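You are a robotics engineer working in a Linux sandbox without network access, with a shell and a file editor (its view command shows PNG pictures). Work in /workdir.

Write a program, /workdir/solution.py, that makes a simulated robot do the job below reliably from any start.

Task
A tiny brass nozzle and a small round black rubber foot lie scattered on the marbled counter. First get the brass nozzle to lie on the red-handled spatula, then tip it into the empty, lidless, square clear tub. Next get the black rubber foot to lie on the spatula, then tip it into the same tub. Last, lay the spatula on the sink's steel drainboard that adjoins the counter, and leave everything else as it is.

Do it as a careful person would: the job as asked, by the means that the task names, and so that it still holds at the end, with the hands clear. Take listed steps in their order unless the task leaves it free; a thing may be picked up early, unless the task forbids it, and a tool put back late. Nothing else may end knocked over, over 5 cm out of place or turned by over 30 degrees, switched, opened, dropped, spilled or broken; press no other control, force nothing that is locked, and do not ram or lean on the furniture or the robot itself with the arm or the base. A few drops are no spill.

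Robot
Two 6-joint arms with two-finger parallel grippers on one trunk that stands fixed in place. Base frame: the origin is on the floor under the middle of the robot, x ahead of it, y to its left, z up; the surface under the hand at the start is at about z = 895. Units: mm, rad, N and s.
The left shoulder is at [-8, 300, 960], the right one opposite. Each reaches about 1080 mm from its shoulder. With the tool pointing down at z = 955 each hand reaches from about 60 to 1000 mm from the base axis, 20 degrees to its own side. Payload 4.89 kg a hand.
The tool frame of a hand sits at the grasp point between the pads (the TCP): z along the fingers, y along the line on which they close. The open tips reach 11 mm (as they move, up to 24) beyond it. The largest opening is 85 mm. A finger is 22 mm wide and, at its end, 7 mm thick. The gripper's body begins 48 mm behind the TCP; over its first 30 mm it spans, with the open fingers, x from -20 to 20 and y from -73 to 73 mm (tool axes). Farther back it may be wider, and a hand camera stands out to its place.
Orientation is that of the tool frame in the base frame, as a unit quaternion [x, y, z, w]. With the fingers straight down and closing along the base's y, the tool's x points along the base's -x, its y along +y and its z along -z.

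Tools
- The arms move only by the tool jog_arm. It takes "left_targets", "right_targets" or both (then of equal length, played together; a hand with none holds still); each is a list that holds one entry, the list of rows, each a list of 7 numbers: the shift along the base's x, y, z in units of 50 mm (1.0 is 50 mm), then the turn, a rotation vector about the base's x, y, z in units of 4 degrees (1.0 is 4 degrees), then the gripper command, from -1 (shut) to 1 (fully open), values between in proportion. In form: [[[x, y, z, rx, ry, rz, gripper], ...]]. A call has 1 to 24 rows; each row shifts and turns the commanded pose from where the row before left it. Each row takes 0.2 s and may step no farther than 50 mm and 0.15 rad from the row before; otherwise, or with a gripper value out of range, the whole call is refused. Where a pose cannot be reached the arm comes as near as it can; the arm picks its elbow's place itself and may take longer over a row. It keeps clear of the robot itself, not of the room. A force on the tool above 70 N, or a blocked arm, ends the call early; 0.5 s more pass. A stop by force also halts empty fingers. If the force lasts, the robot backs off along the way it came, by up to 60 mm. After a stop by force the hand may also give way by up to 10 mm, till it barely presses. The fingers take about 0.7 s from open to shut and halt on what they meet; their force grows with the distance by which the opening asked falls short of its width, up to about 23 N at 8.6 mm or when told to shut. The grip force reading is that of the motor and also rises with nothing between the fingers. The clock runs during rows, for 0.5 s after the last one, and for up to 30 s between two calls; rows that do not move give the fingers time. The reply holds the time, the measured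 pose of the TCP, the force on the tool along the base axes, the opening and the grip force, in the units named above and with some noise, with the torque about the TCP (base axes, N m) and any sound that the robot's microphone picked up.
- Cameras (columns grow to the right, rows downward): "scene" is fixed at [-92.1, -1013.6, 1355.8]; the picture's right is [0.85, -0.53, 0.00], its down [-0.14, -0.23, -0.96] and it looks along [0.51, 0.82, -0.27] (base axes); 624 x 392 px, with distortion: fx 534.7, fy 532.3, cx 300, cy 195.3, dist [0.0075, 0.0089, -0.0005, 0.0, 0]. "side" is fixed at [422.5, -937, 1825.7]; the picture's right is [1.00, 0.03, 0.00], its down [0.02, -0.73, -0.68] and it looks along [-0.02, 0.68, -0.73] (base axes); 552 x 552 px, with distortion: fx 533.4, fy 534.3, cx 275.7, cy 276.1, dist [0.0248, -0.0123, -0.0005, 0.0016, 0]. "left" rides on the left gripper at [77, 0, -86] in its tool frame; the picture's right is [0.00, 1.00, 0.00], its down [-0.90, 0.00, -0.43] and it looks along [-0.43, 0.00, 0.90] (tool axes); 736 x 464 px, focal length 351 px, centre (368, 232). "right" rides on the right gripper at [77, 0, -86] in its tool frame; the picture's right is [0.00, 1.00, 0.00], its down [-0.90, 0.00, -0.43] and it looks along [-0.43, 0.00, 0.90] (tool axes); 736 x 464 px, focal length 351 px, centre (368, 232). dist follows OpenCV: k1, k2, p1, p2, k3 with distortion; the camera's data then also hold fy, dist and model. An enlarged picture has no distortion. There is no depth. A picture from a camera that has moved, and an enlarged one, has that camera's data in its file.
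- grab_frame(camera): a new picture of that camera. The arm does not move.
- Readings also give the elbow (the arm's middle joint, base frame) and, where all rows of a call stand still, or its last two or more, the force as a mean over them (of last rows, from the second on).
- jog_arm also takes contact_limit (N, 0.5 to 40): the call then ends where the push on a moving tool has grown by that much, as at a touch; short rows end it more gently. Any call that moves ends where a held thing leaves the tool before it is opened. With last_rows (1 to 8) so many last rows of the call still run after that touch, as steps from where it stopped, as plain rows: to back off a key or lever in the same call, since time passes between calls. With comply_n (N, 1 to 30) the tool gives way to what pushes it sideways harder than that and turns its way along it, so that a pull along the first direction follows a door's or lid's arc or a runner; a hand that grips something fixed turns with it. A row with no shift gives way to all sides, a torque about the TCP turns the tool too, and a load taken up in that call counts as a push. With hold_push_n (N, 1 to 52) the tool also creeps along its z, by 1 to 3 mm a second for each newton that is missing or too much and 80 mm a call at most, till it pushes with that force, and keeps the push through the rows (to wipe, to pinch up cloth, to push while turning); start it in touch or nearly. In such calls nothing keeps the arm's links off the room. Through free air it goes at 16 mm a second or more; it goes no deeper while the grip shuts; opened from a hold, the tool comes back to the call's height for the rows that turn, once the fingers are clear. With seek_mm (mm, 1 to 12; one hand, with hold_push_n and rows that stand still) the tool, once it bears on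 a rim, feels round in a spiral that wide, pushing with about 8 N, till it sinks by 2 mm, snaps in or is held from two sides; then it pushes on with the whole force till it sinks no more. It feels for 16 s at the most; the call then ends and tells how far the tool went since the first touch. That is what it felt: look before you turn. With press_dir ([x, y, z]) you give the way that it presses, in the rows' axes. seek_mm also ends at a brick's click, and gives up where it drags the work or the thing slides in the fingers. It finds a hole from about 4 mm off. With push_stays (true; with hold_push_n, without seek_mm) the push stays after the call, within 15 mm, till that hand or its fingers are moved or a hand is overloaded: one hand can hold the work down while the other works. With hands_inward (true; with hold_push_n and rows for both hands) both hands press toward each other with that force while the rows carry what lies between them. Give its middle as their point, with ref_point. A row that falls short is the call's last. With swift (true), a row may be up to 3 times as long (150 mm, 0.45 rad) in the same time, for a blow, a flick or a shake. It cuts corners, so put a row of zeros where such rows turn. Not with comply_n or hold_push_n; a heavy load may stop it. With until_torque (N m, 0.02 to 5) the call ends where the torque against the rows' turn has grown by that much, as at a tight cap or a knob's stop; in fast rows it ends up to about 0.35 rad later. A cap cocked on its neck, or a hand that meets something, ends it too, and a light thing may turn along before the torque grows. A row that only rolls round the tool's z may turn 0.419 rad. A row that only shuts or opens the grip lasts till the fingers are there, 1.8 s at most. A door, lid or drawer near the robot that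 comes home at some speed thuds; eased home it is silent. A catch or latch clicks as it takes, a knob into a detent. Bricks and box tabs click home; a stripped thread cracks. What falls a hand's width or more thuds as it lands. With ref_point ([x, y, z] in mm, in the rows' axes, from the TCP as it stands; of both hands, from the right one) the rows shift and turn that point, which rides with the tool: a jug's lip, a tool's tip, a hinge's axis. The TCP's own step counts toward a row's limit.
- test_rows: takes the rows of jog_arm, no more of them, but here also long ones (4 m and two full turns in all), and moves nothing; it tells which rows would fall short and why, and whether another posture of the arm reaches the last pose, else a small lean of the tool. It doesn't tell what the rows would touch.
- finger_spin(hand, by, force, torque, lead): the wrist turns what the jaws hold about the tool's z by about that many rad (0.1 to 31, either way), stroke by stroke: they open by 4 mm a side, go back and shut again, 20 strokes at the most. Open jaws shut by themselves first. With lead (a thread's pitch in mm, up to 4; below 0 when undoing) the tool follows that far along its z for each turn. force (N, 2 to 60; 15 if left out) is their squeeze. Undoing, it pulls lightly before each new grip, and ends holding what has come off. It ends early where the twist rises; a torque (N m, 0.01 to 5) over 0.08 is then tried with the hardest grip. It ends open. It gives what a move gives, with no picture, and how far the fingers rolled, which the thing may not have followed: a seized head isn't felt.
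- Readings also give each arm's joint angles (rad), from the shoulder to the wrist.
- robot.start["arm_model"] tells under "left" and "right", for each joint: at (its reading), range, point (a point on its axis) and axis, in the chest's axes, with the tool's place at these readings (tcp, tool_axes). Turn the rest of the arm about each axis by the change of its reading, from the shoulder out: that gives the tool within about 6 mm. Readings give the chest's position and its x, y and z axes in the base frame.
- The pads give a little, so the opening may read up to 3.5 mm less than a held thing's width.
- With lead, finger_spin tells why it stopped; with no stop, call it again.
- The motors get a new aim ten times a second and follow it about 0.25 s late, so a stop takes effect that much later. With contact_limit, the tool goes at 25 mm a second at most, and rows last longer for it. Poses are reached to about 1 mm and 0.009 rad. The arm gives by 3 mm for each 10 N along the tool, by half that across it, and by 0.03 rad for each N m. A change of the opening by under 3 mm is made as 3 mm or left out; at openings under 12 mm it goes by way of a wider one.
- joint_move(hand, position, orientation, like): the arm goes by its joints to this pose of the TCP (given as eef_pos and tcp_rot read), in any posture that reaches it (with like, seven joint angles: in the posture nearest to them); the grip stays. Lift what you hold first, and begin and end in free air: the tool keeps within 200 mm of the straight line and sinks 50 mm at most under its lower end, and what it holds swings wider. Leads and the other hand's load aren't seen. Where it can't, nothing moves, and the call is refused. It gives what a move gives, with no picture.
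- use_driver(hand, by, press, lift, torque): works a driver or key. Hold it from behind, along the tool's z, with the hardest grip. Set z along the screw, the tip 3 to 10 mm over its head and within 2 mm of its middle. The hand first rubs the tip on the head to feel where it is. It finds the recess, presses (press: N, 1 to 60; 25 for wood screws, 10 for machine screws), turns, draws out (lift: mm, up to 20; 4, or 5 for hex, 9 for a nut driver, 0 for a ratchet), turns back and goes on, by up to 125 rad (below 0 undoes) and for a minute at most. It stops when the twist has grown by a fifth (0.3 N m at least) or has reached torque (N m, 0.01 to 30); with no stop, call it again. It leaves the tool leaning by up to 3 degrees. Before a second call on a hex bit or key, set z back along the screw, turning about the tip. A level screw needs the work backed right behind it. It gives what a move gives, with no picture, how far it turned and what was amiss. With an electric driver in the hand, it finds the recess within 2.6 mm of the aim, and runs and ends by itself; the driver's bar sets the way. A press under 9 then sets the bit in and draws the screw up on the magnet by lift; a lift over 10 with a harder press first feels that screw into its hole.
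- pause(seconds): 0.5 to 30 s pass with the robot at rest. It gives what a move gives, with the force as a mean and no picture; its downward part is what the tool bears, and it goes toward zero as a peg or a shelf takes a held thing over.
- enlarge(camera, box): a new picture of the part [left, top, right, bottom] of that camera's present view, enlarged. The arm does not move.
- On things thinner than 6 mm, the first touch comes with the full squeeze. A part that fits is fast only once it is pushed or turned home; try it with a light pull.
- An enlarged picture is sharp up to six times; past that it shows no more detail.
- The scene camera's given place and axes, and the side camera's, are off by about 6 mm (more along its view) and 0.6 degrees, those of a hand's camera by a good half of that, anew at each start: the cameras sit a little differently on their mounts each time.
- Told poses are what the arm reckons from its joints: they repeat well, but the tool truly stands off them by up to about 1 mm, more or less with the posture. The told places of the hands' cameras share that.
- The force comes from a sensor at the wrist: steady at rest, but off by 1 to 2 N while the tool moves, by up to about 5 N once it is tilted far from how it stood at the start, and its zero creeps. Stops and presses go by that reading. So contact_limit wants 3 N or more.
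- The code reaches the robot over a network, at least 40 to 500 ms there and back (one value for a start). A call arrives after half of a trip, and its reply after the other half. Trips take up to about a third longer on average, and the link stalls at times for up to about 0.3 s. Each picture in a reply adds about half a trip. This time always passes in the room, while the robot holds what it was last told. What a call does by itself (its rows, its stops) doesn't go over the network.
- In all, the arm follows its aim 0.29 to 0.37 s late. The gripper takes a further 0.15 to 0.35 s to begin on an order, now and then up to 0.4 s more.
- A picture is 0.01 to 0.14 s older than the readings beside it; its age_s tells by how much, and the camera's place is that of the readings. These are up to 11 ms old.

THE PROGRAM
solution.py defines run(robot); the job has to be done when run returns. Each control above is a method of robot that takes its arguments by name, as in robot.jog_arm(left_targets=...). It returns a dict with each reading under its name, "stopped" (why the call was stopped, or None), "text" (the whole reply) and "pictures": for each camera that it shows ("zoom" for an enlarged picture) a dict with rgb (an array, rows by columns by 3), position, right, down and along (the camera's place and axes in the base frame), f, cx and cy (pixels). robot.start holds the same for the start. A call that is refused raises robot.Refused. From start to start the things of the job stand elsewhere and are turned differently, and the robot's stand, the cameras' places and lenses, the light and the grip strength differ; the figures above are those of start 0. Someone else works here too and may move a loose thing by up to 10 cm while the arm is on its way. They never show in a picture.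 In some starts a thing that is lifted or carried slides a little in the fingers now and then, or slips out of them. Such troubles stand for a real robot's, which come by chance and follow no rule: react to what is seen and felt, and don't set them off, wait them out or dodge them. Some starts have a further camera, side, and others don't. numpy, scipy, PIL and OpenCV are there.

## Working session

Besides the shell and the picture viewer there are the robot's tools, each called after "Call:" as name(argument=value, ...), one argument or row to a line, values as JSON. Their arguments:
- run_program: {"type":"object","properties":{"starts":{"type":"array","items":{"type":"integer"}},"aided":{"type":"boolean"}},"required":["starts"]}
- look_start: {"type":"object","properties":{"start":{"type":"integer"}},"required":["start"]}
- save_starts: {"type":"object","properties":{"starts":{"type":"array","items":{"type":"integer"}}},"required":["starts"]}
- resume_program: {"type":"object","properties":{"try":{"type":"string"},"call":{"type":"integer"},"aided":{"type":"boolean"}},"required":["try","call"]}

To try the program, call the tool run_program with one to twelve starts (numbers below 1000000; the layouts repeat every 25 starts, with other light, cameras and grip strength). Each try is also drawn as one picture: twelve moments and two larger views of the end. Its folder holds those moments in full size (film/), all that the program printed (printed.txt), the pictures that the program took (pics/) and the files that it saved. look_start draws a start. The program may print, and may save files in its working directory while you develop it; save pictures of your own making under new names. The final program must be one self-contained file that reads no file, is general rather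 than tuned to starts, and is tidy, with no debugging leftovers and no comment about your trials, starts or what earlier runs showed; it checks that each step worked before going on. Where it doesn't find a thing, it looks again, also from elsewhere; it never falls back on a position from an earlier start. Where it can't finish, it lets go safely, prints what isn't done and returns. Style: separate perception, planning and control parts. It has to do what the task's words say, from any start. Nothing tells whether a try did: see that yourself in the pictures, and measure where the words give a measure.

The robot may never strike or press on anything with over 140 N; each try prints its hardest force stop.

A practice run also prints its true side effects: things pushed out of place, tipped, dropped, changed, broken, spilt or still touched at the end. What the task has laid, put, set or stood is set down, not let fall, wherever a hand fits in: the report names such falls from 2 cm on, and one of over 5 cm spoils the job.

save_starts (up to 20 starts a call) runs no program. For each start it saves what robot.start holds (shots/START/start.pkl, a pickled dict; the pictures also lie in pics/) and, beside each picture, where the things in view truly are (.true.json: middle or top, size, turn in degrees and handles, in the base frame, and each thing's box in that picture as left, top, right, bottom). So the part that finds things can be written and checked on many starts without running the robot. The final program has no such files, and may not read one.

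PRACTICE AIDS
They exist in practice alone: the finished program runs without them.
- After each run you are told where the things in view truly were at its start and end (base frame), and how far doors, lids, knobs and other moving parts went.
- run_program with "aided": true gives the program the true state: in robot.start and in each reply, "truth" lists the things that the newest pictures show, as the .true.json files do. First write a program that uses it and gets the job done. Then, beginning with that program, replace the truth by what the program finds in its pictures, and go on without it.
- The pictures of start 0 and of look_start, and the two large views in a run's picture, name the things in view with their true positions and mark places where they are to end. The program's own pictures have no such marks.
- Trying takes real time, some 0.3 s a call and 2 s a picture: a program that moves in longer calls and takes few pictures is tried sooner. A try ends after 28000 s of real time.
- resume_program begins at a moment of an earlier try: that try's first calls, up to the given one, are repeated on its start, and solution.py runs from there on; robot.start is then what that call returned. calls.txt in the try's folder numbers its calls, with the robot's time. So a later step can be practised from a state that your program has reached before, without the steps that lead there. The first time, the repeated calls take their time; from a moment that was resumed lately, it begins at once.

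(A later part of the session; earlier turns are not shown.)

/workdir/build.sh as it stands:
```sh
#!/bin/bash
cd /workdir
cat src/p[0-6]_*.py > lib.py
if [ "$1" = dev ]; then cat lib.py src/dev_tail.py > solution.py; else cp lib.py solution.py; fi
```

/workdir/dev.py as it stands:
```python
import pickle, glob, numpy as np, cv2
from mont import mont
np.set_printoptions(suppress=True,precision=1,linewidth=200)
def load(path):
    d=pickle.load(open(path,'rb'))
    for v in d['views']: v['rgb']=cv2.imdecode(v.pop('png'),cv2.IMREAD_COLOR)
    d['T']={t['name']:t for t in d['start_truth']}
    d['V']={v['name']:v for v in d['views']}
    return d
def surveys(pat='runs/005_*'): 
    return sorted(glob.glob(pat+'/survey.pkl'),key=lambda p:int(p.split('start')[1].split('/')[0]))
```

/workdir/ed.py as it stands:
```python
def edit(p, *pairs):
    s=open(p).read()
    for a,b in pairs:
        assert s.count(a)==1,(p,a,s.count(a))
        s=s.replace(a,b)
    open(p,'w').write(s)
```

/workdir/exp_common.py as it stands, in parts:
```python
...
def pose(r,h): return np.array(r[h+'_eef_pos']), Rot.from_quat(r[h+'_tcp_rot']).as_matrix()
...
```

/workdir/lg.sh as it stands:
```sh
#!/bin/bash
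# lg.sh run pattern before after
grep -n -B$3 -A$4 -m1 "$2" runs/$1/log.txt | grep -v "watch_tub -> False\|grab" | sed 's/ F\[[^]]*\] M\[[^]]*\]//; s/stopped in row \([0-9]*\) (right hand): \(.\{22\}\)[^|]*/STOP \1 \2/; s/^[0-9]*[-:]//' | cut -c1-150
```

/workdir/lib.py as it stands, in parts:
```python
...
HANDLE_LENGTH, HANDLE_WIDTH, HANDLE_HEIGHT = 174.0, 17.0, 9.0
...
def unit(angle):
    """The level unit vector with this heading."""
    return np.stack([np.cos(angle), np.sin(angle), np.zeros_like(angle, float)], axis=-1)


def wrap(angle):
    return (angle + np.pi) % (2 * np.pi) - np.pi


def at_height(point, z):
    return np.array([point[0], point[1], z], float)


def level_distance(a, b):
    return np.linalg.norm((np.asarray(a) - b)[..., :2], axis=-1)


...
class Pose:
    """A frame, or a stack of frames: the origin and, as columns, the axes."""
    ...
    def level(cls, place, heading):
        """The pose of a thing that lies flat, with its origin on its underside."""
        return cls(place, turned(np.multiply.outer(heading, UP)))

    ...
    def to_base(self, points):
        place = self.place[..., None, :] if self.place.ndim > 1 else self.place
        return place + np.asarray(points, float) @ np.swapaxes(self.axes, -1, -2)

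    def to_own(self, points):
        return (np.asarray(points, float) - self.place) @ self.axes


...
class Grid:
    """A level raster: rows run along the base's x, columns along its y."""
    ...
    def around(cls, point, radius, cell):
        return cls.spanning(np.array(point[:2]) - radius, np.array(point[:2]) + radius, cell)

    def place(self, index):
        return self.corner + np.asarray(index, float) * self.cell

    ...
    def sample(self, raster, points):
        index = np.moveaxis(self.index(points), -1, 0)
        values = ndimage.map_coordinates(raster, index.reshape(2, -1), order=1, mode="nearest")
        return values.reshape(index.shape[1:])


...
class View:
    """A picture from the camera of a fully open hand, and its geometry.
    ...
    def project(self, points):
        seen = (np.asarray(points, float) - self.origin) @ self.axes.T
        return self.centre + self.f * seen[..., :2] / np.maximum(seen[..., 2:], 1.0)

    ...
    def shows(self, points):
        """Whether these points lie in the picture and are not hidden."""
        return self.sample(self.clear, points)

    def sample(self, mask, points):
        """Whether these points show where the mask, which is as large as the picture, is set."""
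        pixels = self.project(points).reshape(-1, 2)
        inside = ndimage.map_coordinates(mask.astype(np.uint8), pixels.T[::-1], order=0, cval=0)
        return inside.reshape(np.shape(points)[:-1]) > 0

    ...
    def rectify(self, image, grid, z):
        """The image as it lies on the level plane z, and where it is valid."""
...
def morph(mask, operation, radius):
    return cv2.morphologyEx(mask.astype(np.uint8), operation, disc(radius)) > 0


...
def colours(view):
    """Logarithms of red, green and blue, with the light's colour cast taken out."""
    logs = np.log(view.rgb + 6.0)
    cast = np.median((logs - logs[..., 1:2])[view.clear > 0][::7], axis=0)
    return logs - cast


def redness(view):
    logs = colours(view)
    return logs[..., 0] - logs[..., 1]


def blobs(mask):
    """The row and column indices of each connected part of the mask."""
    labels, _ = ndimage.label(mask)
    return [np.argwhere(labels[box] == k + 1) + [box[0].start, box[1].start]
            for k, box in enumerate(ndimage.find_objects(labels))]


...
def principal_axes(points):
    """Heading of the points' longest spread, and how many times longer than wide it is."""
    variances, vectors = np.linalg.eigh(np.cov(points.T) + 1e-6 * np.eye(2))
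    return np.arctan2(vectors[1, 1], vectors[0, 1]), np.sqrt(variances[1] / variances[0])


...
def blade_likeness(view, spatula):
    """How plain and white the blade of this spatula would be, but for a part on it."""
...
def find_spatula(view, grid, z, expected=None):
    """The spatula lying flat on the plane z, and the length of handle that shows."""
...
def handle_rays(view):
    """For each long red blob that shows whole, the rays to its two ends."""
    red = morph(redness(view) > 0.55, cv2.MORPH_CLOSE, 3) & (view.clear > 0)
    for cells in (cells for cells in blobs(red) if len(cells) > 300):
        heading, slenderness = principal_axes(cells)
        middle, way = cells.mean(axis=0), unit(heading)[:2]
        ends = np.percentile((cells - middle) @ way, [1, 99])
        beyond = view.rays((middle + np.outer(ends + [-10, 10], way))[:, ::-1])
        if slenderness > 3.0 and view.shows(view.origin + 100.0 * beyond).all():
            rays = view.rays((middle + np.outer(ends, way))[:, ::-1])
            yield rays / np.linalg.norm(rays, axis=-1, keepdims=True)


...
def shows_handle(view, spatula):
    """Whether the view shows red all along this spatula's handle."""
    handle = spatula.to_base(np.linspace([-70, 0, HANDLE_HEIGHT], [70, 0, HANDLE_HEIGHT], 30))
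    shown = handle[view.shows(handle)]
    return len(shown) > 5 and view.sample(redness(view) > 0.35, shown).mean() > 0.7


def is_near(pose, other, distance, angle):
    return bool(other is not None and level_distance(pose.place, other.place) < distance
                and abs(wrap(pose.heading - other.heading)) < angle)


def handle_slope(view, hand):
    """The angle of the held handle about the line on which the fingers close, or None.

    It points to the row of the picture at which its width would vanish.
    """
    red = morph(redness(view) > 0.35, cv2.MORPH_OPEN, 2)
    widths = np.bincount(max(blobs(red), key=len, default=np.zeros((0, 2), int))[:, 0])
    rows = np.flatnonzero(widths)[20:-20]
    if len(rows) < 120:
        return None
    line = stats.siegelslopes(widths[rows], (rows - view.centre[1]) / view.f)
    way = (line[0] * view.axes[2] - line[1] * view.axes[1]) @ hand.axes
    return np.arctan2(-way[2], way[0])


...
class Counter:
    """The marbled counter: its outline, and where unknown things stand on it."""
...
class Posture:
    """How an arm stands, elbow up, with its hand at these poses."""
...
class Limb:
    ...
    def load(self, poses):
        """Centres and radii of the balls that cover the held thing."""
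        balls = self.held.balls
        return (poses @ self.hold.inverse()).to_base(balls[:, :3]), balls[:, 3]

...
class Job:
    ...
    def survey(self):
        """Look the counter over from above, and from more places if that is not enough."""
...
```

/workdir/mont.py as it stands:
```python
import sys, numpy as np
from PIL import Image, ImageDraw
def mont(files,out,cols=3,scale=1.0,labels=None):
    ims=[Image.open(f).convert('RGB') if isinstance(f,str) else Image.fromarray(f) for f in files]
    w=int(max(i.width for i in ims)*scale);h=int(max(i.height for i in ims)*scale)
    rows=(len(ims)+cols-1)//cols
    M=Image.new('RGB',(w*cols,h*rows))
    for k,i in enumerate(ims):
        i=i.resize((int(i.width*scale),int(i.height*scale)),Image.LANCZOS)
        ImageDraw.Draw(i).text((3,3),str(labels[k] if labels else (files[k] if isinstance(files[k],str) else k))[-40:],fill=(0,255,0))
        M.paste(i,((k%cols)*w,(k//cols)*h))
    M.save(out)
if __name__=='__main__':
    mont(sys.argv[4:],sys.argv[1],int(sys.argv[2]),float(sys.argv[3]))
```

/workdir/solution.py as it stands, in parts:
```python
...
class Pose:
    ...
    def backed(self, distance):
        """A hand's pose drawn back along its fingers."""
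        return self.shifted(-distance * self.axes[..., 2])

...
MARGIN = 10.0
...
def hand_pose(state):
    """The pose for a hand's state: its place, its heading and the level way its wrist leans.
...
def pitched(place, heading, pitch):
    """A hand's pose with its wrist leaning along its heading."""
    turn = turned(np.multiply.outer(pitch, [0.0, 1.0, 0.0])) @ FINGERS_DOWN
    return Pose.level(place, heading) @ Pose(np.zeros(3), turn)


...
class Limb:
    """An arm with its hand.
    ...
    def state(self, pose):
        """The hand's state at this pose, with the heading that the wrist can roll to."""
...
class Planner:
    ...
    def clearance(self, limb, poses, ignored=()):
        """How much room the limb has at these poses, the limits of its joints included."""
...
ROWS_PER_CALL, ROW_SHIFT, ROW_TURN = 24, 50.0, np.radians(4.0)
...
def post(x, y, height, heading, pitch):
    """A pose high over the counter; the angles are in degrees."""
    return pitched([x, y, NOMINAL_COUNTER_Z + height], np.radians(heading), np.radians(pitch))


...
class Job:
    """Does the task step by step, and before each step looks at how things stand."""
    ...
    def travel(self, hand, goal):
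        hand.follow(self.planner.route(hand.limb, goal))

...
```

Call:
run_program(
  starts=[0,1,2,3,6,10,12,17],
  aided=true,
)

```text
start 0: the program ran to its end; ended at 300 s after 140 calls; force stops 0; side effects: none; picture: runs/016_start0/film.png
truly, at the start (base frame, mm): spray jet middle [497.0, 74.0, 906.0], turned -58.0 degrees; rubber spatula middle [392.0, -169.0, 899.0], turned 22.0 degrees; small clear tub middle [465.0, -527.0, 957.0], turned -31.0 degrees; rubber foot middle [685.0, -119.0, 902.0], turned -106.0 degrees; clean side drainboard top [530.0, 442.0, 872.0], turned 180.0 degrees
truly, at the end (base frame, mm): spray jet middle [470.0, -566.0, 910.0], turned 175.0 degrees; rubber spatula middle [561.0, 305.0, 876.0], turned 20.0 degrees; small clear tub middle [465.0, -527.0, 957.0], turned -31.0 degrees; rubber foot middle [493.0, -582.0, 911.0], turned 0.0 degrees; clean side drainboard top [530.0, 442.0, 872.0], turned 180.0 degrees
truly, parts that move: capped wall faucet cold handle turns from 0 (shut) to 90 (open) degrees: 0 at the start, 0 to 0 on the way, 0 at the end; capped wall faucet hot handle turns from 0 (shut) to 90 (open) degrees: 0 at the start, 0 to 0 on the way, 0 at the end
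TOPPLE brass nozzle blade
Looking again: the rubber foot is not where it was.
TOPPLE rubber foot blade
Both parts are in the tub and the spatula lies on the drainboard.

start 1: the program ran to its end; ended at 301 s after 151 calls; force stops 0; side effects: none; picture: runs/016_start1/film.png
truly, at the start (base frame, mm): spray jet middle [450.0, -222.0, 906.0], turned 102.0 degrees; rubber spatula middle [391.0, -479.0, 899.0], turned 99.0 degrees; small clear tub middle [596.0, -407.0, 957.0], turned -140.0 degrees; rubber foot middle [618.0, -214.0, 902.0], turned 29.0 degrees; clean side drainboard top [530.0, 392.0, 872.0], turned -180.0 degrees; capped wall faucet cold handle middle [794.0, -387.0, 1305.0], turned to 0.0 degrees (shut 0.0, open 90.0); capped wall faucet hot handle middle [794.0, -153.0, 1305.0], turned to 0.0 degrees (shut 0.0, open 90.0)
truly, at the end (base frame, mm): spray jet middle [685.0, -505.0, 907.0], turned 140.0 degrees; rubber spatula middle [542.0, 266.0, 876.0], turned 160.0 degrees; small clear tub middle [676.0, -458.0, 957.0], turned -140.0 degrees; rubber foot middle [683.0, -416.0, 906.0], turned 45.0 degrees; clean side drainboard top [530.0, 392.0, 872.0], turned -180.0 degrees
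truly, parts that move: capped wall faucet cold handle turns from 0 (shut) to 90 (open) degrees: 0 at the start, 0 to 0 on the way, 0 at the end; capped wall faucet hot handle turns from 0 (shut) to 90 (open) degrees: 0 at the start, 0 to 0 on the way, 0 at the end
TOPPLE brass nozzle blade
TOPPLE rubber foot counter
Both parts are in the tub and the spatula lies on the drainboard.

start 2: the program ran to its end; ended at 314 s after 155 calls; force stops 0; side effects: none; picture: runs/016_start2/film.png
truly, at the start (base frame, mm): spray jet middle [374.0, -95.0, 906.0], turned 80.0 degrees; rubber spatula middle [555.0, -141.0, 899.0], turned -136.0 degrees; small clear tub middle [618.0, -397.0, 957.0], turned 21.0 degrees; rubber foot middle [708.0, -139.0, 902.0], turned -131.0 degrees; clean side drainboard top [530.0, 442.0, 872.0], turned 180.0 degrees; capped wall faucet cold handle middle [794.0, -337.0, 1305.0], turned to 0.0 degrees (shut 0.0, open 90.0); capped wall faucet hot handle middle [794.0, -104.0, 1305.0], turned to 0.0 degrees (shut 0.0, open 90.0)
truly, at the end (base frame, mm): spray jet middle [591.0, -444.0, 907.0], turned -66.0 degrees; rubber spatula middle [537.0, 300.0, 876.0], turned 0.0 degrees; small clear tub middle [618.0, -397.0, 957.0], turned 21.0 degrees; rubber foot middle [620.0, -409.0, 910.0], turned -121.0 degrees; clean side drainboard top [530.0, 442.0, 872.0], turned 180.0 degrees
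truly, parts that move: capped wall faucet cold handle turns from 0 (shut) to 90 (open) degrees: 0 at the start, 0 to 0 on the way, 0 at the end; capped wall faucet hot handle turns from 0 (shut) to 90 (open) degrees: 0 at the start, 0 to 0 on the way, 0 at the end
TOPPLE brass nozzle counter
TOPPLE rubber foot blade
Both parts are in the tub and the spatula lies on the drainboard.

start 3: the program ran to its end; ended at 246 s after 119 calls; force stops 0; side effects: none; picture: runs/016_start3/film.png
truly, at the start (base frame, mm): spray jet middle [453.0, -30.0, 906.0], turned -133.0 degrees; rubber spatula middle [650.0, -239.0, 899.0], turned -29.0 degrees; small clear tub middle [478.0, -459.0, 957.0], turned -51.0 degrees; rubber foot middle [536.0, 45.0, 902.0], turned -53.0 degrees; clean side drainboard top [530.0, 442.0, 872.0], turned -180.0 degrees; capped wall faucet cold handle middle [794.0, -337.0, 1305.0], turned to 0.0 degrees (shut 0.0, open 90.0); capped wall faucet hot handle middle [794.0, -103.0, 1305.0], turned to 0.0 degrees (shut 0.0, open 90.0)
truly, at the end (base frame, mm): spray jet middle [430.0, -465.0, 910.0], turned -28.0 degrees; rubber spatula middle [535.0, -265.0, 899.0], turned -30.0 degrees; small clear tub middle [478.0, -459.0, 957.0], turned -51.0 degrees; rubber foot middle [615.0, -315.0, 910.0], turned 74.0 degrees; clean side drainboard top [530.0, 442.0, 872.0], turned -180.0 degrees; capped wall faucet cold handle middle [794.0, -337.0, 1305.0], turned to 0.0 degrees (shut 0.0, open 90.0)
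truly, parts that move: capped wall faucet cold handle turns from 0 (shut) to 90 (open) degrees: 0 at the start, 0 to 0 on the way, 0 at the end; capped wall faucet hot handle turns from 0 (shut) to 90 (open) degrees: 0 at the start, 0 to 0 on the way, 0 at the end
TOPPLE brass nozzle blade
TOPPLE rubber foot blade
Looking again: the right hand fell short of its goal.
Looking again: the right hand fell short of its goal.
Looking again: the right hand fell short of its goal.
Looking again: the right hand fell short of its goal.
Looking again: the right hand fell short of its goal.
Looking again: the right hand fell short of its goal.
Looking again: the right hand fell short of its goal.
Not done (the right hand fell short of its goal): tip the rubber foot into the tub; lay the spatula on the drainboard.

start 6: the program ran to its end; ended at 270 s after 133 calls; force stops 0; side effects: none; picture: runs/016_start6/film.png
truly, at the start (base frame, mm): spray jet middle [445.0, -14.0, 906.0], turned -161.0 degrees; rubber spatula middle [329.0, -162.0, 899.0], turned -12.0 degrees; small clear tub middle [695.0, -447.0, 957.0], turned -43.0 degrees; rubber foot middle [544.0, -125.0, 902.0], turned -151.0 degrees; clean side drainboard top [530.0, 442.0, 872.0], turned -180.0 degrees; capped wall faucet cold handle middle [794.0, -337.0, 1305.0], turned to 0.0 degrees (shut 0.0, open 90.0); capped wall faucet hot handle middle [794.0, -103.0, 1305.0], turned to 0.0 degrees (shut 0.0, open 90.0)
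truly, at the end (base frame, mm): spray jet middle [662.0, -430.0, 907.0], turned 54.0 degrees; rubber spatula middle [535.0, 298.0, 876.0], turned 0.0 degrees; small clear tub middle [695.0, -447.0, 957.0], turned -43.0 degrees; rubber foot middle [741.0, -463.0, 910.0], turned 144.0 degrees; clean side drainboard top [530.0, 442.0, 872.0], turned -180.0 degrees
truly, parts that move: capped wall faucet cold handle turns from 0 (shut) to 90 (open) degrees: 0 at the start, 0 to 0 on the way, 0 at the end; capped wall faucet hot handle turns from 0 (shut) to 90 (open) degrees: 0 at the start, 0 to 0 on the way, 0 at the end
TOPPLE brass nozzle blade
TOPPLE rubber foot blade
Both parts are in the tub and the spatula lies on the drainboard.

start 10: the program ran to its end; ended at 752 s after 392 calls; force stops 0; side effects: none; picture: runs/016_start10/film.png
truly, at the start (base frame, mm): spray jet middle [503.0, -234.0, 906.0], turned -103.0 degrees; rubber spatula middle [374.0, -265.0, 899.0], turned 60.0 degrees; small clear tub middle [708.0, -331.0, 957.0], turned 156.0 degrees; rubber foot middle [705.0, -190.0, 902.0], turned 34.0 degrees; clean side drainboard top [530.0, 392.0, 872.0], turned 180.0 degrees; capped wall faucet hot handle middle [794.0, -154.0, 1305.0], turned to 0.0 degrees (shut 0.0, open 90.0); capped wall faucet cold handle middle [794.0, -387.0, 1305.0], turned to 0.0 degrees (shut 0.0, open 90.0)
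truly, at the end (base frame, mm): spray jet middle [671.0, -351.0, 907.0], turned -103.0 degrees; rubber spatula middle [510.0, 315.0, 876.0], turned 120.0 degrees; small clear tub middle [708.0, -331.0, 957.0], turned 156.0 degrees; rubber foot middle [698.0, -287.0, 906.0], turned -17.0 degrees; clean side drainboard top [530.0, 392.0, 872.0], turned 180.0 degrees
truly, parts that move: capped wall faucet hot handle turns from 0 (shut) to 90 (open) degrees: 0 at the start, 0 to 0 on the way, 0 at the end; capped wall faucet cold handle turns from 0 (shut) to 90 (open) degrees: 0 at the start, 0 to 0 on the way, 0 at the end
Looking again: the brass nozzle is not where it was.
TOPPLE brass nozzle counter
TOPPLE rubber foot blade
Looking again: the spatula can't be made out.
Looking again: the spatula can't be made out.
Looking again: the spatula can't be made out.
Looking again: the spatula can't be made out.
Looking again: the spatula can't be made out.
Looking again: the spatula can't be made out.
Looking again: the spatula can't be made out.
Not done (the spatula can't be made out): lay the spatula on the drainboard.

start 12: the program ran to its end; ended at 213 s after 103 calls; force stops 0; side effects: none; picture: runs/016_start12/film.png
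truly, at the start (base frame, mm): spray jet middle [388.0, -169.0, 906.0], turned 6.0 degrees; rubber spatula middle [440.0, -339.0, 899.0], turned 19.0 degrees; small clear tub middle [695.0, -300.0, 957.0], turned -148.0 degrees; rubber foot middle [706.0, -69.0, 902.0], turned 99.0 degrees; clean side drainboard top [530.0, 442.0, 872.0], turned 180.0 degrees; capped wall faucet cold handle middle [794.0, -337.0, 1305.0], turned to 0.0 degrees (shut 0.0, open 90.0); capped wall faucet hot handle middle [794.0, -104.0, 1305.0], turned to 0.0 degrees (shut 0.0, open 90.0)
truly, at the end (base frame, mm): spray jet middle [661.0, -337.0, 907.0], turned 114.0 degrees; rubber spatula middle [529.0, -409.0, 899.0], turned 120.0 degrees; small clear tub middle [695.0, -300.0, 957.0], turned -148.0 degrees; rubber foot middle [662.0, -77.0, 902.0], turned 87.0 degrees; clean side drainboard top [530.0, 442.0, 872.0], turned 180.0 degrees; capped wall faucet hot handle middle [794.0, -104.0, 1305.0], turned to 0.0 degrees (shut 0.0, open 90.0)
truly, parts that move: capped wall faucet cold handle turns from 0 (shut) to 90 (open) degrees: 0 at the start, 0 to 0 on the way, 0 at the end; capped wall faucet hot handle turns from 0 (shut) to 90 (open) degrees: 0 at the start, 0 to 0 on the way, 0 at the end
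TOPPLE brass nozzle blade
TOPPLE rubber foot counter
Looking again: stopped in row 1 (right hand): the arm was blocked (arm near the robot's body); the commanded pose is now the measured one.
Looking again: the right hand fell short of its goal.
Looking again: the right hand fell short of its goal.
Looking again: the right hand fell short of its goal.
Looking again: the right hand fell short of its goal.
Looking again: the right hand fell short of its goal.
Looking again: the right hand fell short of its goal.
Not done (the right hand fell short of its goal): tip the rubber foot into the tub; lay the spatula on the drainboard.

start 17: the program ran to its end; ended at 354 s after 152 calls; force stops 0; side effects: none; picture: runs/016_start17/film.png
truly, at the start (base frame, mm): spray jet middle [277.0, 13.0, 906.0], turned -87.0 degrees; rubber spatula middle [419.0, -326.0, 899.0], turned 152.0 degrees; small clear tub middle [707.0, -324.0, 957.0], turned -7.0 degrees; rubber foot middle [396.0, -126.0, 902.0], turned 101.0 degrees; clean side drainboard top [530.0, 392.0, 872.0], turned -180.0 degrees; capped wall faucet cold handle middle [794.0, -387.0, 1305.0], turned to 0.0 degrees (shut 0.0, open 90.0); capped wall faucet hot handle middle [794.0, -153.0, 1305.0], turned to 0.0 degrees (shut 0.0, open 90.0)
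truly, at the end (base frame, mm): spray jet middle [658.0, -303.0, 907.0], turned 179.0 degrees; rubber spatula middle [510.0, 313.0, 876.0], turned 120.0 degrees; small clear tub middle [707.0, -324.0, 957.0], turned -7.0 degrees; rubber foot middle [695.0, -309.0, 906.0], turned 153.0 degrees; clean side drainboard top [530.0, 392.0, 872.0], turned -180.0 degrees
truly, parts that move: capped wall faucet cold handle turns from 0 (shut) to 90 (open) degrees: 0 at the start, 0 to 0 on the way, 0 at the end; capped wall faucet hot handle turns from 0 (shut) to 90 (open) degrees: 0 at the start, 0 to 0 on the way, 0 at the end
TOPPLE brass nozzle counter
TOPPLE rubber foot blade
Both parts are in the tub and the spatula lies on the drainboard.
```

```bash
cd /workdir && ./lg.sh 016_start3 "SETBACK" 22 12; echo ======; ./lg.sh 016_start12 "SETBACK" 16 14; echo =====; ./lg.sh 016_start10 "SETBACK the spatula can" 40 3
```

```text
  #90 195.6 jog_ r8 [ 495.7 -243.4 1067.8] [-30   0   0] w85.1  |  
 sight spatula -> [ 502.5 -247.7  894.7] -29.9 
pick rubber foot
  #92 199.3 jog_ r11 [534.8  44.  947.9] [0 0 0] w85.1  |  
 sight rubber foot -> [534.1  43.9 894.7] 0.0 
  #94 204.3 jog_ r19 [533.9  43.4 916.4] [0 0 0] w46.4 STOP 18 the force on the tool |  
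 touch -> 0.3184040104855512 
  #95 205.4 jog_ r1 [534.3  43.9 922.6] [0 0 0] w46.4  |  
  #96 206.5 jog_ r1 [534.3  43.7 925.4] [0 0 0] w46.4  |  
  #97 208.3 jog_ r1 [534.4  43.8 925.3] [0 0 0] w16.7  | F[536  44 902 -53   0] 
put blade_spot
  #98 214.3 jog_ r24 [ 622.5 -114.8  966.4] [ 71 -20  33] w16.7  | F[ 631 -126  947   20   39] 
  #99 218.1 jog_ r14 [ 596.5 -285.8  965.8] [120 -33  57] w16.7  | F[ 607 -304  955   47   66] 
  #100 223.8 jog_ r24 [ 596.6 -285.5  929.6] [120 -33  56] w16.7 STOP 24 the force on the tool | F[ 608 -303  919   48   66] 
 touch 10.0 14.0 -> -1.1672918173379685 
  #101 224.9 jog_ r1 [ 596.8 -285.7  931.8] [120 -33  56] w16.7  | F[ 607 -304  920   48   66] 
  #102 226.6 jog_ r1 [ 596.8 -285.7  931.9] [120 -34  56] w46.4  | F[ 615 -315  910   74    0] 
  #103 227.8 jog_ r1 [ 593.2 -279.7  934.8] [120 -34  56] w46.4  |  
 put SETBACK the right hand fell short of its goal
recover
  #104 228.8 jog_ r1 [ 593.3 -279.9  934.7] [120 -34  56] w46.4  |  
  #105 230.0 jog_ r1 [ 593.3 -279.9  934.6] [120 -34  56] w46.4  |  
 recover SETBACK the right hand fell short of its goal
recover
  #106 231.1 jog_ r1 [ 593.3 -279.9  934.6] [120 -34  56] w46.4  |  
  #107 232.3 jog_ r1 [ 593.3 -279.9  934.6] [120 -34  56] w46.4  |  
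 recover SETBACK the right hand fell short of its goal
recover
  #108 233.4 jog_ r1 [ 593.3 -279.9  934.6] [120 -34  56] w46.4  |  
  #109 234.6 jog_ r1 [ 593.3 -279.9  934.6] [120 -34  56] w46.4  |  
 recover SETBACK the right hand fell short of its goal
======
  #77 174.2 jog_ r18 [698.3 -68.1 949.9] [150  -7   4] w84.7  |  
 sight rubber foot -> [707.2 -71.6 895.2] 0.0 
  #79 179.2 jog_ r20 [704.7 -70.2 918.1] [150  -8   5] w46.1 STOP 18 the force on the tool |  
 touch -> 0.022079206767346055 
  #80 180.4 jog_ r1 [703.4 -69.6 924.4] [150  -7   4] w46.1  |  
  #81 181.6 jog_ r1 [703.4 -69.5 927.5] [150  -8   5] w46.1  |  
  #82 183.3 jog_ r1 [703.3 -69.5 927.5] [150  -8   5] w16.8  | F[706 -70 902  99   1] 
put blade_spot
  #83 188.6 jog_ r17 [641.9 -60.1 955. ] [140 -57  48] w16.8  | F[660 -74 948  68  66] 
  #84 190.9 jog_ r24 [643.5 -60.8 952.3] [139 -57  48] w16.8 STOP 7 the arm was blocked (f| F[661 -75 945  67  66] 
 touch 10.0 14.0 -> 31.945044130697283 
  #85 192.0 jog_ r1 [644.1 -60.3 952.4] [139 -57  48] w16.8  | F[662 -75 945  67  66] 
  #86 193.5 jog_ r1 [653.6 -62.2 960.3] [140 -58  47] w44.9 STOP 1 the arm was blocked (f| F[662 -77 902  87   0] 
  #87 194.4 jog_ r1 [657.1 -63.3 961.2] [140 -57  46] w45.1 STOP 1 the arm was blocked (a|  
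 put SETBACK STOP 1 the arm was blocked (a
recover
  #88 195.6 jog_ r1 [658.3 -62.7 957.6] [139 -57  47] w45.1  |  
  #89 196.7 jog_ r1 [656.2 -60.4 957.3] [139 -57  47] w44.9  |  
 recover SETBACK the right hand fell short of its goal
recover
  #90 197.9 jog_ r1 [655.9 -61.8 959.7] [140 -57  46] w44.9  |  
  #91 199.1 jog_ r1 [655.6 -61.5 961.6] [140 -57  46] w44.9  |  
 recover SETBACK the right hand fell short of its goal
recover
  #92 200.3 jog_ r1 [656.4 -60.4 960.2] [140 -56  47] w43.9  |  
  #93 201.4 jog_ r1 [655.1 -59.  958.5] [139 -57  48] w45.1  |  
 recover SETBACK the right hand fell short of its goal
recover
  #94 202.6 jog_ r1 [655.2 -58.8 958.5] [139 -57  47] w44.9  |  
=====
 sight spatula -> None 
search spatula 
  #163 369.4 jog_ r11 [ 450.2  200.5 1155.4] [45  0  0] w85.2  |  
 search spatula -> None 
  #165 372.4 jog_ r7 [ 469.4  109.9 1199.8] [90  0 10] w85.2  |  
 search spatula -> [530.2 282.2 874.4] 119.9 
  #167 375.5 jog_ r7 [ 551.9  243.7 1047.1] [120   6 -10] w85.2  |  
 sight spatula -> None 
search spatula 
  #169 379.4 jog_ r11 [ 450.2  199.1 1153.8] [45  0  0] w85.2  |  
 search spatula -> None 
  #171 382.4 jog_ r7 [ 469.5  110.5 1200.5] [90  0 10] w85.2  |  
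 search spatula -> [530.2 282.  874.4] 120.1 
  #173 385.6 jog_ r7 [ 552.7  243.3 1046.3] [120   6 -10] w85.2  |  
 sight spatula -> None 
search spatula 
  #175 389.4 jog_ r11 [ 450.3  200.9 1154.1] [45  0  0] w85.2  |  
 search spatula -> None 
  #177 392.4 jog_ r7 [ 470.4  110.  1201.4] [90  0 10] w85.2  |  
 search spatula -> [530.2 281.4 874.4] 120.1 
  #179 395.5 jog_ r7 [ 551.5  242.8 1045.5] [120   5 -10] w85.2  |  
 sight spatula -> None 
 seek SETBACK the spatula can't be made out
recover
seek spatula
search spatula 
```

```bash
cd /workdir && cat > t_s10.py <<'EOF'
from dev import *
from lib import *
d=load('runs/016_start10/survey.pkl'); v=d['V'][168]; view=View(v,'right',v['tcp'][1],v['mount'])
S=Pose.level([530,282,872],np.radians(120))
for P in (S,Pose.level(S.place,S.heading+np.pi)): print(blade_likeness(view,P))
im=v['rgb'].copy()
for P,c in ((S,(0,255,0)),(Pose.level(S.place,S.heading+np.pi),(255,0,0))):
    cv2.polylines(im,[view.project(P.to_base([[92,-20,8],[152,-20,8],[152,20,8],[92,20,8]])).astype(np.int32)],True,c)
cv2.imwrite('tmp/a.png',im[...,::-1])
print(find_spatula(view,Grid.around(S.place,230,1.25),872,S))
EOF
python3 t_s10.py
```

```text
1.2119203805923462
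-0.2
(None, 0.0)
```

View /workdir/tmp/a.png

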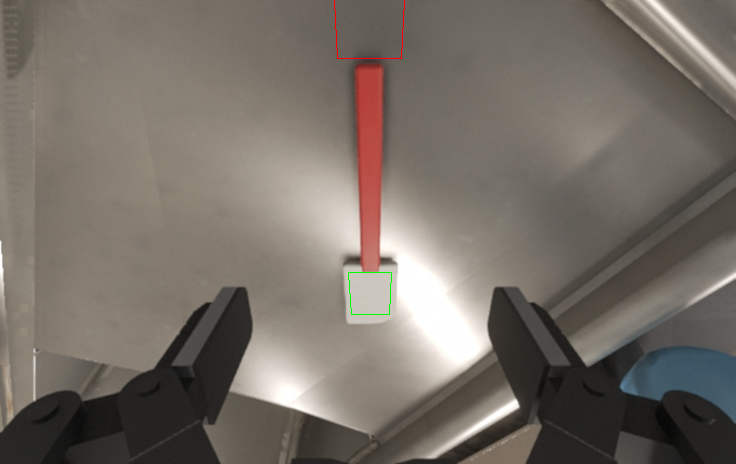

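```bash
cd /workdir && cat >> t_s10.py <<'EOF'
grid=Grid.around(S.place,230,1.25); z=872
red, valid = view.rectify(redness(view), grid, z + HANDLE_HEIGHT / 2)
for cells in sorted(blobs((red > 0.55) & valid), key=len, reverse=True)[:3]:
    points=grid.place(cells); print(len(cells), cv2.minAreaRect(points.astype(np.float32)))
    heading=principal_axes(points)[0]; middle=at_height(points.mean(0),z); along=(points-middle[:2])@unit(heading)[:2]; ends=np.array([along.min(),along.max()]); print(ends,np.degrees(heading))
    centre=middle+ends.mean()*unit(heading)
    for t in (0,np.pi): o=Pose.level(centre,heading+t); print(o.place,np.degrees(o.heading),blade_likeness(view,o),is_near(o,S,15,.15))
EOF
python3 t_s10.py; grep -n "spatula ->" runs/016_start10/log.txt | sed -n '14,30p'
```

```text
1.2119203805923462
-0.2
(None, 0.0)
1493 ((536.8911743164062, 270.8115234375), (18.085372924804688, 150.80140686035156), 30.25643539428711)
[-66.5  84.4] 119.79484111232776
[537.1 271.  872. ] 119.79484111232776 1.1835289001464844 True
[537.1 271.  872. ] -60.205158887672276 -0.2 False
20 ((497.4264831542969, 354.2059020996094), (2.572478771209717, 12.862393379211426), 30.963756561279297)
[-6.3  6.5] 120.77338040809056
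[497.2 354.1 872. ] 120.77338040809056 0.3778727948665619 False
[497.2 354.1 872. ] -59.226619591909454 -1.109627366065979 False
2 ((501.25, 346.375), (1.25, 0.0), -90.0)
[-0.6  0.6] 90.0
[501.2 346.4 872. ] 89.99999999999999 0.8903975486755371 False
[501.2 346.4 872. ] -90.00000000000001 0.6998555660247803 False
285: search spatula -> [530.2 282.2 874.4] 119.9 
289: sight spatula -> None 
294: search spatula -> None 
298: search spatula -> [530.2 282.  874.4] 120.1 
302: sight spatula -> None 
307: search spatula -> None 
311: search spatula -> [530.2 281.4 874.4] 120.1 
315: sight spatula -> None 
326: search spatula -> [530.4 282.1 874.4] 120.1 
330: sight spatula -> None 
335: search spatula -> None 
339: search spatula -> [530.5 281.9 874.4] 120.1 
343: sight spatula -> None 
348: search spatula -> None 
352: search spatula -> [530.6 282.2 874.4] 120.1 
356: sight spatula -> None 
361: search spatula -> None 
```

```bash
cd /workdir && cat > t_red.py <<'EOF'
import sys,pickle
from dev import *
from lib import *
np.set_printoptions(precision=2)
rows=[]; other=[]; ims=[]; lab=[]
for path in surveys('runs/012_*')+surveys('runs/009_*')+surveys('runs/016_*')+surveys('runs/015_*'):
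    d=load(path); vs=[v for v in d['views'] if v['hand']=='right']; mount=vs[-1]['mount']; n=0
    for v in vs[:70]:
        t=v['truth']
        if 'S' not in t or t['S'][4]>1 or t['S'][2]>901: continue
        view=View(v,'right',v['tcp'][1],mount)
        S=Pose.level(at_height(t['S'],t['S'][2]-4),np.radians(t['S'][3]))@Pose([-38.5,0,0],np.eye(3))
        line=S.to_base(np.linspace([-78,0,9],[78,0,9],40)); sh=view.shows(line)
        logs=colours(view); r=logs[...,0]-logs[...,1]; y=logs[...,1]-logs[...,2]
        if v['tcp'][0][2]>1000 and sh.all():
            px=view.project(line).T[::-1]; a=ndimage.map_coordinates(r,px,order=1); b=ndimage.map_coordinates(y,px,order=1)
            if np.median(a)>0.3: rows.append((np.percentile(a,5),np.median(a),np.percentile(b,95),np.percentile(b,5),S.place[2]<885))
        m=(r>0.35)&(view.clear>0); hull=np.zeros(m.shape,np.uint8)
        cv2.fillConvexPoly(hull,cv2.convexHull(np.clip(view.project(S.to_base([[x,yy,z] for x in(-100,100) for yy in (-20,20) for z in (0,12)])),-2000,2000).astype(np.int32)),1)
        for c in blobs(m&(hull==0)):
            if len(c)>150 and n<1 and len(ims)<24:
                n+=1; im=v['rgb'].copy(); cv2.circle(im,tuple(map(int,c.mean(0)[::-1])),25,(0,255,0),2); ims.append(cv2.resize(im,None,fx=.4,fy=.4)); lab.append(f"{len(c)} r{np.median(r[tuple(c.T)]):.2f} y{np.median(y[tuple(c.T)]):.2f}")
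rows=np.array(rows)
for b in (0,1):
    x=rows[rows[:,4]==b]; print(b,len(x)); print(np.percentile(x[:,:4],[0,1,5,25,50,95,100],axis=0))
mont(ims,'tmp/a.png',5,labels=lab)
EOF
python3 t_red.py
```

```text
0 551
[[ 0.45  0.72  0.03 -0.02]
 [ 0.66  0.77  0.05 -0.  ]
 [ 0.71  0.83  0.06  0.01]
 [ 0.81  0.9   0.08  0.03]
 [ 0.84  0.93  0.09  0.04]
 [ 0.9   0.98  0.11  0.06]
 [ 0.96  1.02  0.14  0.08]]
1 58
[[ 0.38  0.7   0.03 -0.03]
 [ 0.39  0.7   0.03 -0.02]
 [ 0.4   0.7   0.04 -0.01]
 [ 0.73  0.85  0.06  0.01]
 [ 0.79  0.91  0.07  0.03]
 [ 0.85  0.95  0.08  0.04]
 [ 0.87  0.96  0.09  0.05]]
```

View /workdir/tmp/a.png

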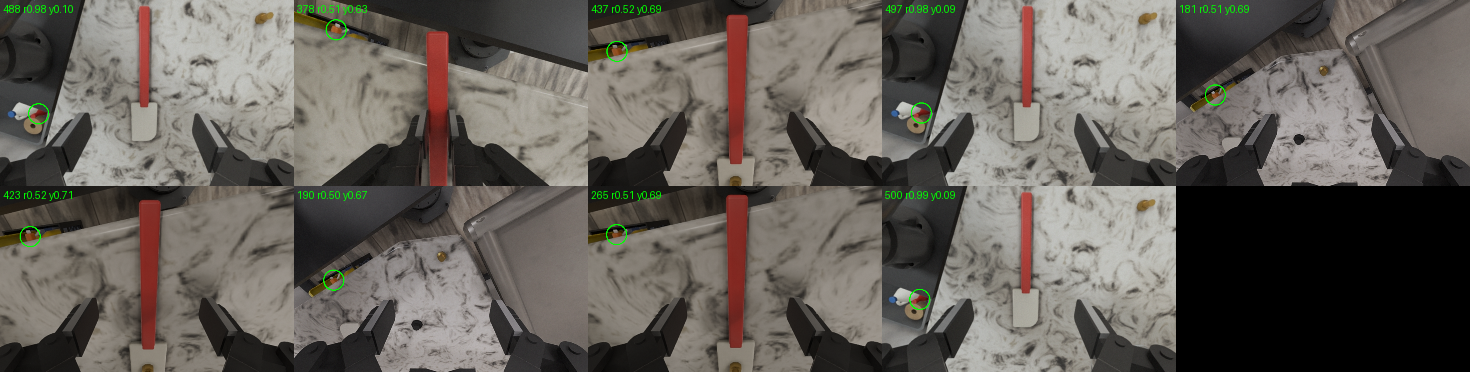

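```bash
cd /workdir && cp lib.py tmp/lib_old.py && python3 - <<'EOF'
from ed import edit
edit('src/p2_find.py',
('''def redness(view):
    logs = colours(view)
    return logs[..., 0] - logs[..., 1]
''','''def red_mask(view):
    """What is as red as the handle, with the paler patches where a lamp shines back from it."""
    logs = colours(view)
    red, yellow = logs[..., 0] - logs[..., 1], logs[..., 1] - logs[..., 2]
    reddish = (red > 0.3) & (yellow < np.maximum(0.25, red / 2))
    return ndimage.binary_propagation(reddish & (red > 0.55), mask=reddish)
'''),
('''view.rectify(redness(view), grid, z + HANDLE_HEIGHT / 2)
    for cells in sorted(blobs((red > 0.55) & valid)''','''view.rectify(red_mask(view).astype(np.float32), grid, z + HANDLE_HEIGHT / 2)
    for cells in sorted(blobs((red > 0.5) & valid)'''),
('morph(redness(view) > 0.55, cv2.MORPH_CLOSE, 3)','morph(red_mask(view), cv2.MORPH_CLOSE, 3)'),
('view.sample(redness(view) > 0.35, shown)','view.sample(red_mask(view), shown)'),
('morph(redness(view) > 0.35, cv2.MORPH_OPEN, 2)','morph(red_mask(view), cv2.MORPH_OPEN, 2)'))
EOF
./build.sh dev; cat > t_red2.py <<'EOF'
import sys,pickle
from dev import *
import lib as new
sys.path.insert(0,'tmp'); import lib_old as old
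np.set_printoptions(precision=2)
rows=[]; sl=[]
for path in sum([surveys(f'runs/{r}_*') for r in sys.argv[1:]],[]):
    d=load(path); vs=[v for v in d['views'] if v['hand']=='right']; mount=vs[-1]['mount']
    for v in vs[9:60]:
        t=v['truth']
        if 'S' not in t: continue
        if t['S'][2]>915 and np.linalg.norm(v['tcp'][0]-t['S'][:3])<110:
            a=[m.handle_slope(m.View(v,'right',v['tcp'][1],mount),m.Pose(*v['tcp'])) for m in (old,new)]
            sl.append([np.nan if x is None else np.degrees(new.wrap(2*x)/2) for x in a]); continue
        if t['S'][4]>1 or t['S'][2]>901 or new.level_distance(v['tcp'][0],t['S'][:3])>130: continue
        r=[]
        for m in (old,new):
            view=m.View(v,'right',v['tcp'][1],mount)
            S=m.Pose.level(m.at_height(t['S'],t['S'][2]-4),np.radians(t['S'][3]))@m.Pose([-38.5,0,0],np.eye(3))
            p,L=m.find_spatula(view,m.Grid.around(S.place,230,1.25),S.place[2],S)
            r+=[np.nan]*4 if p is None else [*S.to_own(p.place)[:2],np.degrees(m.wrap(p.heading-S.heading)),L]
        rows.append(r+[v['tcp'][0][2]-t['S'][2]])
        if np.isnan(r[4]): print('none',path,v['name'],v['tcp'][0],np.isnan(r[0]))
rows=np.array(rows); sl=np.array(sl)
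for hi in (0,1):
    x=rows[(rows[:,-1]>100)==hi]; print(hi,len(x),np.isnan(x[:,[0,4]]).sum(0)); print(np.nanpercentile(x,[0,5,50,95,100],axis=0))
print(len(sl),np.isnan(sl).sum(0),np.nanpercentile(sl[:,1]-sl[:,0],[0,5,50,95,100]),np.nanpercentile(sl,[5,25,50,75,95],axis=0).T)
EOF
python3 t_red2.py 012 016 & python3 t_red2.py 009 > tmp/o.txt; wait; cat tmp/o.txt
```

```text
none runs/012_start13/survey.pkl 84 [ 335.7 -234.2  920.5] False
none runs/012_start13/survey.pkl 131 [ 452.7 -312.8  919.5] True
none runs/012_start14/survey.pkl 51 [ 346.1 -309.4  919.8] True
none runs/012_start14/survey.pkl 97 [ 634.2 -276.7  920.2] True
none runs/012_start14/survey.pkl 123 [ 634.3 -277.4  919.6] True
none runs/012_start18/survey.pkl 72 [415.3 -53.7 947.8] True
none runs/012_start21/survey.pkl 49 [ 539.2 -145.2  919.4] False
none runs/012_start21/survey.pkl 102 [ 462.7 -239.1  919.6] True
none runs/012_start21/survey.pkl 143 [ 378.5 -270.7  920.2] True
none runs/012_start22/survey.pkl 34 [626.4 -68.  919.7] True
none runs/012_start22/survey.pkl 66 [ 543.6 -139.5  920. ] True
none runs/012_start22/survey.pkl 110 [ 508.6 -201.2  919.8] True
none runs/012_start22/survey.pkl 136 [ 553.5 -162.   919.2] True
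none runs/012_start37/survey.pkl 37 [ 370.6 -245.3  950. ] True
none runs/012_start54/survey.pkl 49 [623.  -20.4 919.9] True
none runs/012_start54/survey.pkl 95 [ 582.5 -193.   919.5] False
none runs/012_start54/survey.pkl 114 [ 582.3 -190.8  920.2] True
none runs/012_start54/survey.pkl 140 [ 582.6 -192.6  920.1] True
none runs/016_start10/survey.pkl 39 [ 439.4 -290.3  953.3] True
0 112 [16 19]
[[ -87.18   -2.69 -179.53   86.25  -10.28   -2.51   -0.91   87.5    18.8 ]
 [  -3.04   -1.61   -0.5   143.31   -3.06   -1.27   -0.5   146.65   19.45]
 [   2.25   -0.24   -0.07  180.99    2.5    -0.18   -0.06  182.52   49.85]
 [   4.05    1.04    0.41  185.37    4.41    0.99    0.37  186.3    54.1 ]
 [   4.97    1.37  179.42  186.68    4.99    1.36    0.47  188.09   55.  ]]
1 218 [4 0]
[[ -2.55  -2.46  -0.95  71.71  -3.19  -2.46  -1.49  71.87 156.8 ]
 [ -0.65  -2.02  -0.47  76.48  -0.79  -2.09  -0.47  77.43 166.4 ]
 [  1.79  -0.22  -0.06 179.46   1.92  -0.2   -0.05 181.23 169.95]
 [  4.02   0.99   0.41 181.59   4.33   1.14   0.43 183.02 177.83]
 [  5.72   1.7    1.   183.78   6.49   1.64   1.07 185.06 301.  ]]
133 [0 0] [-2.45 -0.77 -0.4  -0.05  0.04] [[-0.4   0.11  0.54  2.63  9.3 ]
 [-1.19 -0.27  0.17  2.15  8.46]]
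none runs/009_start8/survey.pkl 84 [ 449.4 -183.   950.6] True
none runs/009_start18/survey.pkl 68 [415.5 -54.4 947.8] True
none runs/009_start20/survey.pkl 85 [ 548.5 -208.6  950. ] True
0 47 [3 3]
[[ -5.88  -1.57  -0.52 126.08  -6.49  -1.46  -0.52 127.34  48.8 ]
 [ -2.85  -1.4   -0.41 176.74  -3.16  -1.36  -0.41 181.44  49.99]
 [  2.83   0.14  -0.01 183.67   3.09   0.09  -0.   184.66  52.  ]
 [  4.38   0.91   0.39 185.9    5.     1.02   0.33 186.5   53.7 ]
 [  6.5    1.29   0.4  186.23   6.74   1.3    0.41 186.98  54.2 ]]
1 166 [0 0]
[[ -2.89  -1.92  -1.    71.25  -3.    -1.74  -1.03  71.25 166.2 ]
 [ -0.47  -1.58  -0.45  76.66  -0.75  -1.47  -0.55  77.1  167.9 ]
 [  1.25  -0.51  -0.02 178.61   1.61  -0.46  -0.   180.04 175.2 ]
 [  4.01   0.9    0.49 182.01   4.34   1.09   0.51 183.2  301.18]
 [  4.79   1.73   2.28 182.57   5.55   1.57   0.95 183.79 331.1 ]]Traceback (most recent call last):
  File "/workdir/t_red2.py", line 27, in <module>
    print(len(sl),np.isnan(sl).sum(0),np.nanpercentile(sl[:,1]-sl[:,0],[0,5,50,95,100]),np.nanpercentile(sl,[5,25,50,75,95],axis=0).T)
                                                       ~~^^^^^
IndexError: too many indices for array: array is 1-dimensional, but 2 were indexed
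```

```bash
cd /workdir && cat > src/dev_reach.py <<'EOF'

def run(robot):
    import pickle
    job = Job(robot); job.survey(); rng = np.random.default_rng(1); w = job.world
    w.poses = dict.fromkeys(w.poses); w.tub = Pose.level([2000, 0, 895], 0.0)
    limb = job.right.limb; out = []
    job.travel(job.right, post(480, -250, 200, 0, 0))
    while len(out) < 500:
        slant = rng.choice([0.67, 0.67, 0.9]) * rng.choice([-1, 1])
        g = pitched([rng.uniform(280, 760), rng.uniform(-620, 120), 902.0], rng.uniform(-np.pi, np.pi), slant).backed(23.0)
        if min(job.planner.clearance(Limb('right', opening=40.0), p) for p in (g, g.backed(32.0))) < MARGIN: continue
        a, b = limb.state(limb.pose), limb.state(g)
        top = b + [0, 0, 100, 0, 0, 0]
        poses = hand_pose(np.vstack([np.linspace(a, top, 21)[1:], np.linspace(top, b, 4)[1:]]))
        places = np.vstack([limb.pose.place, poses.place]); axes = np.concatenate([limb.pose.axes[None], poses.axes])
        turns = Rotation.from_matrix(axes[1:] @ np.swapaxes(axes[:-1], 1, 2)).as_rotvec()
        rows = np.c_[np.diff(places, axis=0) / ROW_SHIFT, turns / ROW_TURN, np.ones(len(turns))].tolist()
        try: text = robot.test_rows(right_targets=[rows])['text']
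        except robot.Refused as e: text = 'REFUSED ' + str(e)
        out.append((b, text))
    pickle.dump(out, open('reach.pkl', 'wb'))
EOF
./build.sh; cat src/dev_reach.py >> solution.py
```

```text
(no output)
```

Call:
run_program(
  starts=[0],
  aided=true,
)

```text
start 0: the program ran to its end; ended at 182 s after 524 calls; force stops 0; side effects: none; picture: runs/017_start0/film.png
truly, at the start (base frame, mm): spray jet middle [497.0, 74.0, 906.0], turned -58.0 degrees; rubber spatula middle [392.0, -169.0, 899.0], turned 22.0 degrees; small clear tub middle [465.0, -527.0, 957.0], turned -31.0 degrees; rubber foot middle [685.0, -119.0, 902.0], turned -106.0 degrees; clean side drainboard top [530.0, 442.0, 872.0], turned 180.0 degrees
truly, at the end (base frame, mm): spray jet middle [497.0, 74.0, 906.0], turned -58.0 degrees; rubber spatula middle [392.0, -169.0, 899.0], turned 22.0 degrees; small clear tub middle [465.0, -527.0, 957.0], turned -31.0 degrees; rubber foot middle [685.0, -119.0, 902.0], turned -106.0 degrees; clean side drainboard top [530.0, 442.0, 872.0], turned 180.0 degrees; capped wall faucet cold handle middle [794.0, -337.0, 1305.0], turned to 0.0 degrees (shut 0.0, open 90.0); capped wall faucet hot handle middle [794.0, -104.0, 1305.0], turned to 0.0 degrees (shut 0.0, open 90.0)
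truly, parts that move: capped wall faucet cold handle turns from 0 (shut) to 90 (open) degrees: 0 at the start, 0 to 0 on the way, 0 at the end; capped wall faucet hot handle turns from 0 (shut) to 90 (open) degrees: 0 at the start, 0 to 0 on the way, 0 at the end
```

```bash
cd /workdir && python3 - <<'EOF'
import pickle,collections,re
from lib import *
np.set_printoptions(suppress=True,precision=0,linewidth=200)
D=pickle.load(open('runs/017_start0/reach.pkl','rb'))
c=collections.Counter(re.sub(r'[\d.]+','#',t)[:140] for _,t in D)
for k,n in c.most_common(12): print(n,k)
ok=c.most_common(1)[0][0]
n=0
for b,t in D:
    if re.sub(r'[\d.]+','#',t)[:140]!=ok:
        P=Posture('right',hand_pose(b)); n+=1
        if n<45: print(b[:3],np.degrees(b[3:]),'swing',round(np.degrees(P.swing)),'roll',round(np.degrees(P.roll)),'slack',round(P.slack),t[:130].replace('\n',' '))
EOF
```

```text
498 every row is in reach
1 right hand would fall short: row #, #, #, #, #, #, #, #, #, #, # (row #: the arm would meet the robot's body; short by # mm and # rad; no cl
1 right hand would fall short: row #, # (row #: the arm would meet the robot's body; short by # mm and # rad; no clear posture reaches the las
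[ 296. -548.  920.] [-193.  -37.    9.] swing -136 roll 50 slack 70 right hand would fall short: row 13, 14, 15, 16, 17, 18, 19, 20, 21, 22, 23 (row 13: the arm would meet the robot's body; short by
[ 287. -312.  920.] [-78.   8. -38.] swing -39 roll 32 slack 106 right hand would fall short: row 22, 23 (row 22: the arm would meet the robot's body; short by 7.0 mm and 0.0 rad; no clear postur
```

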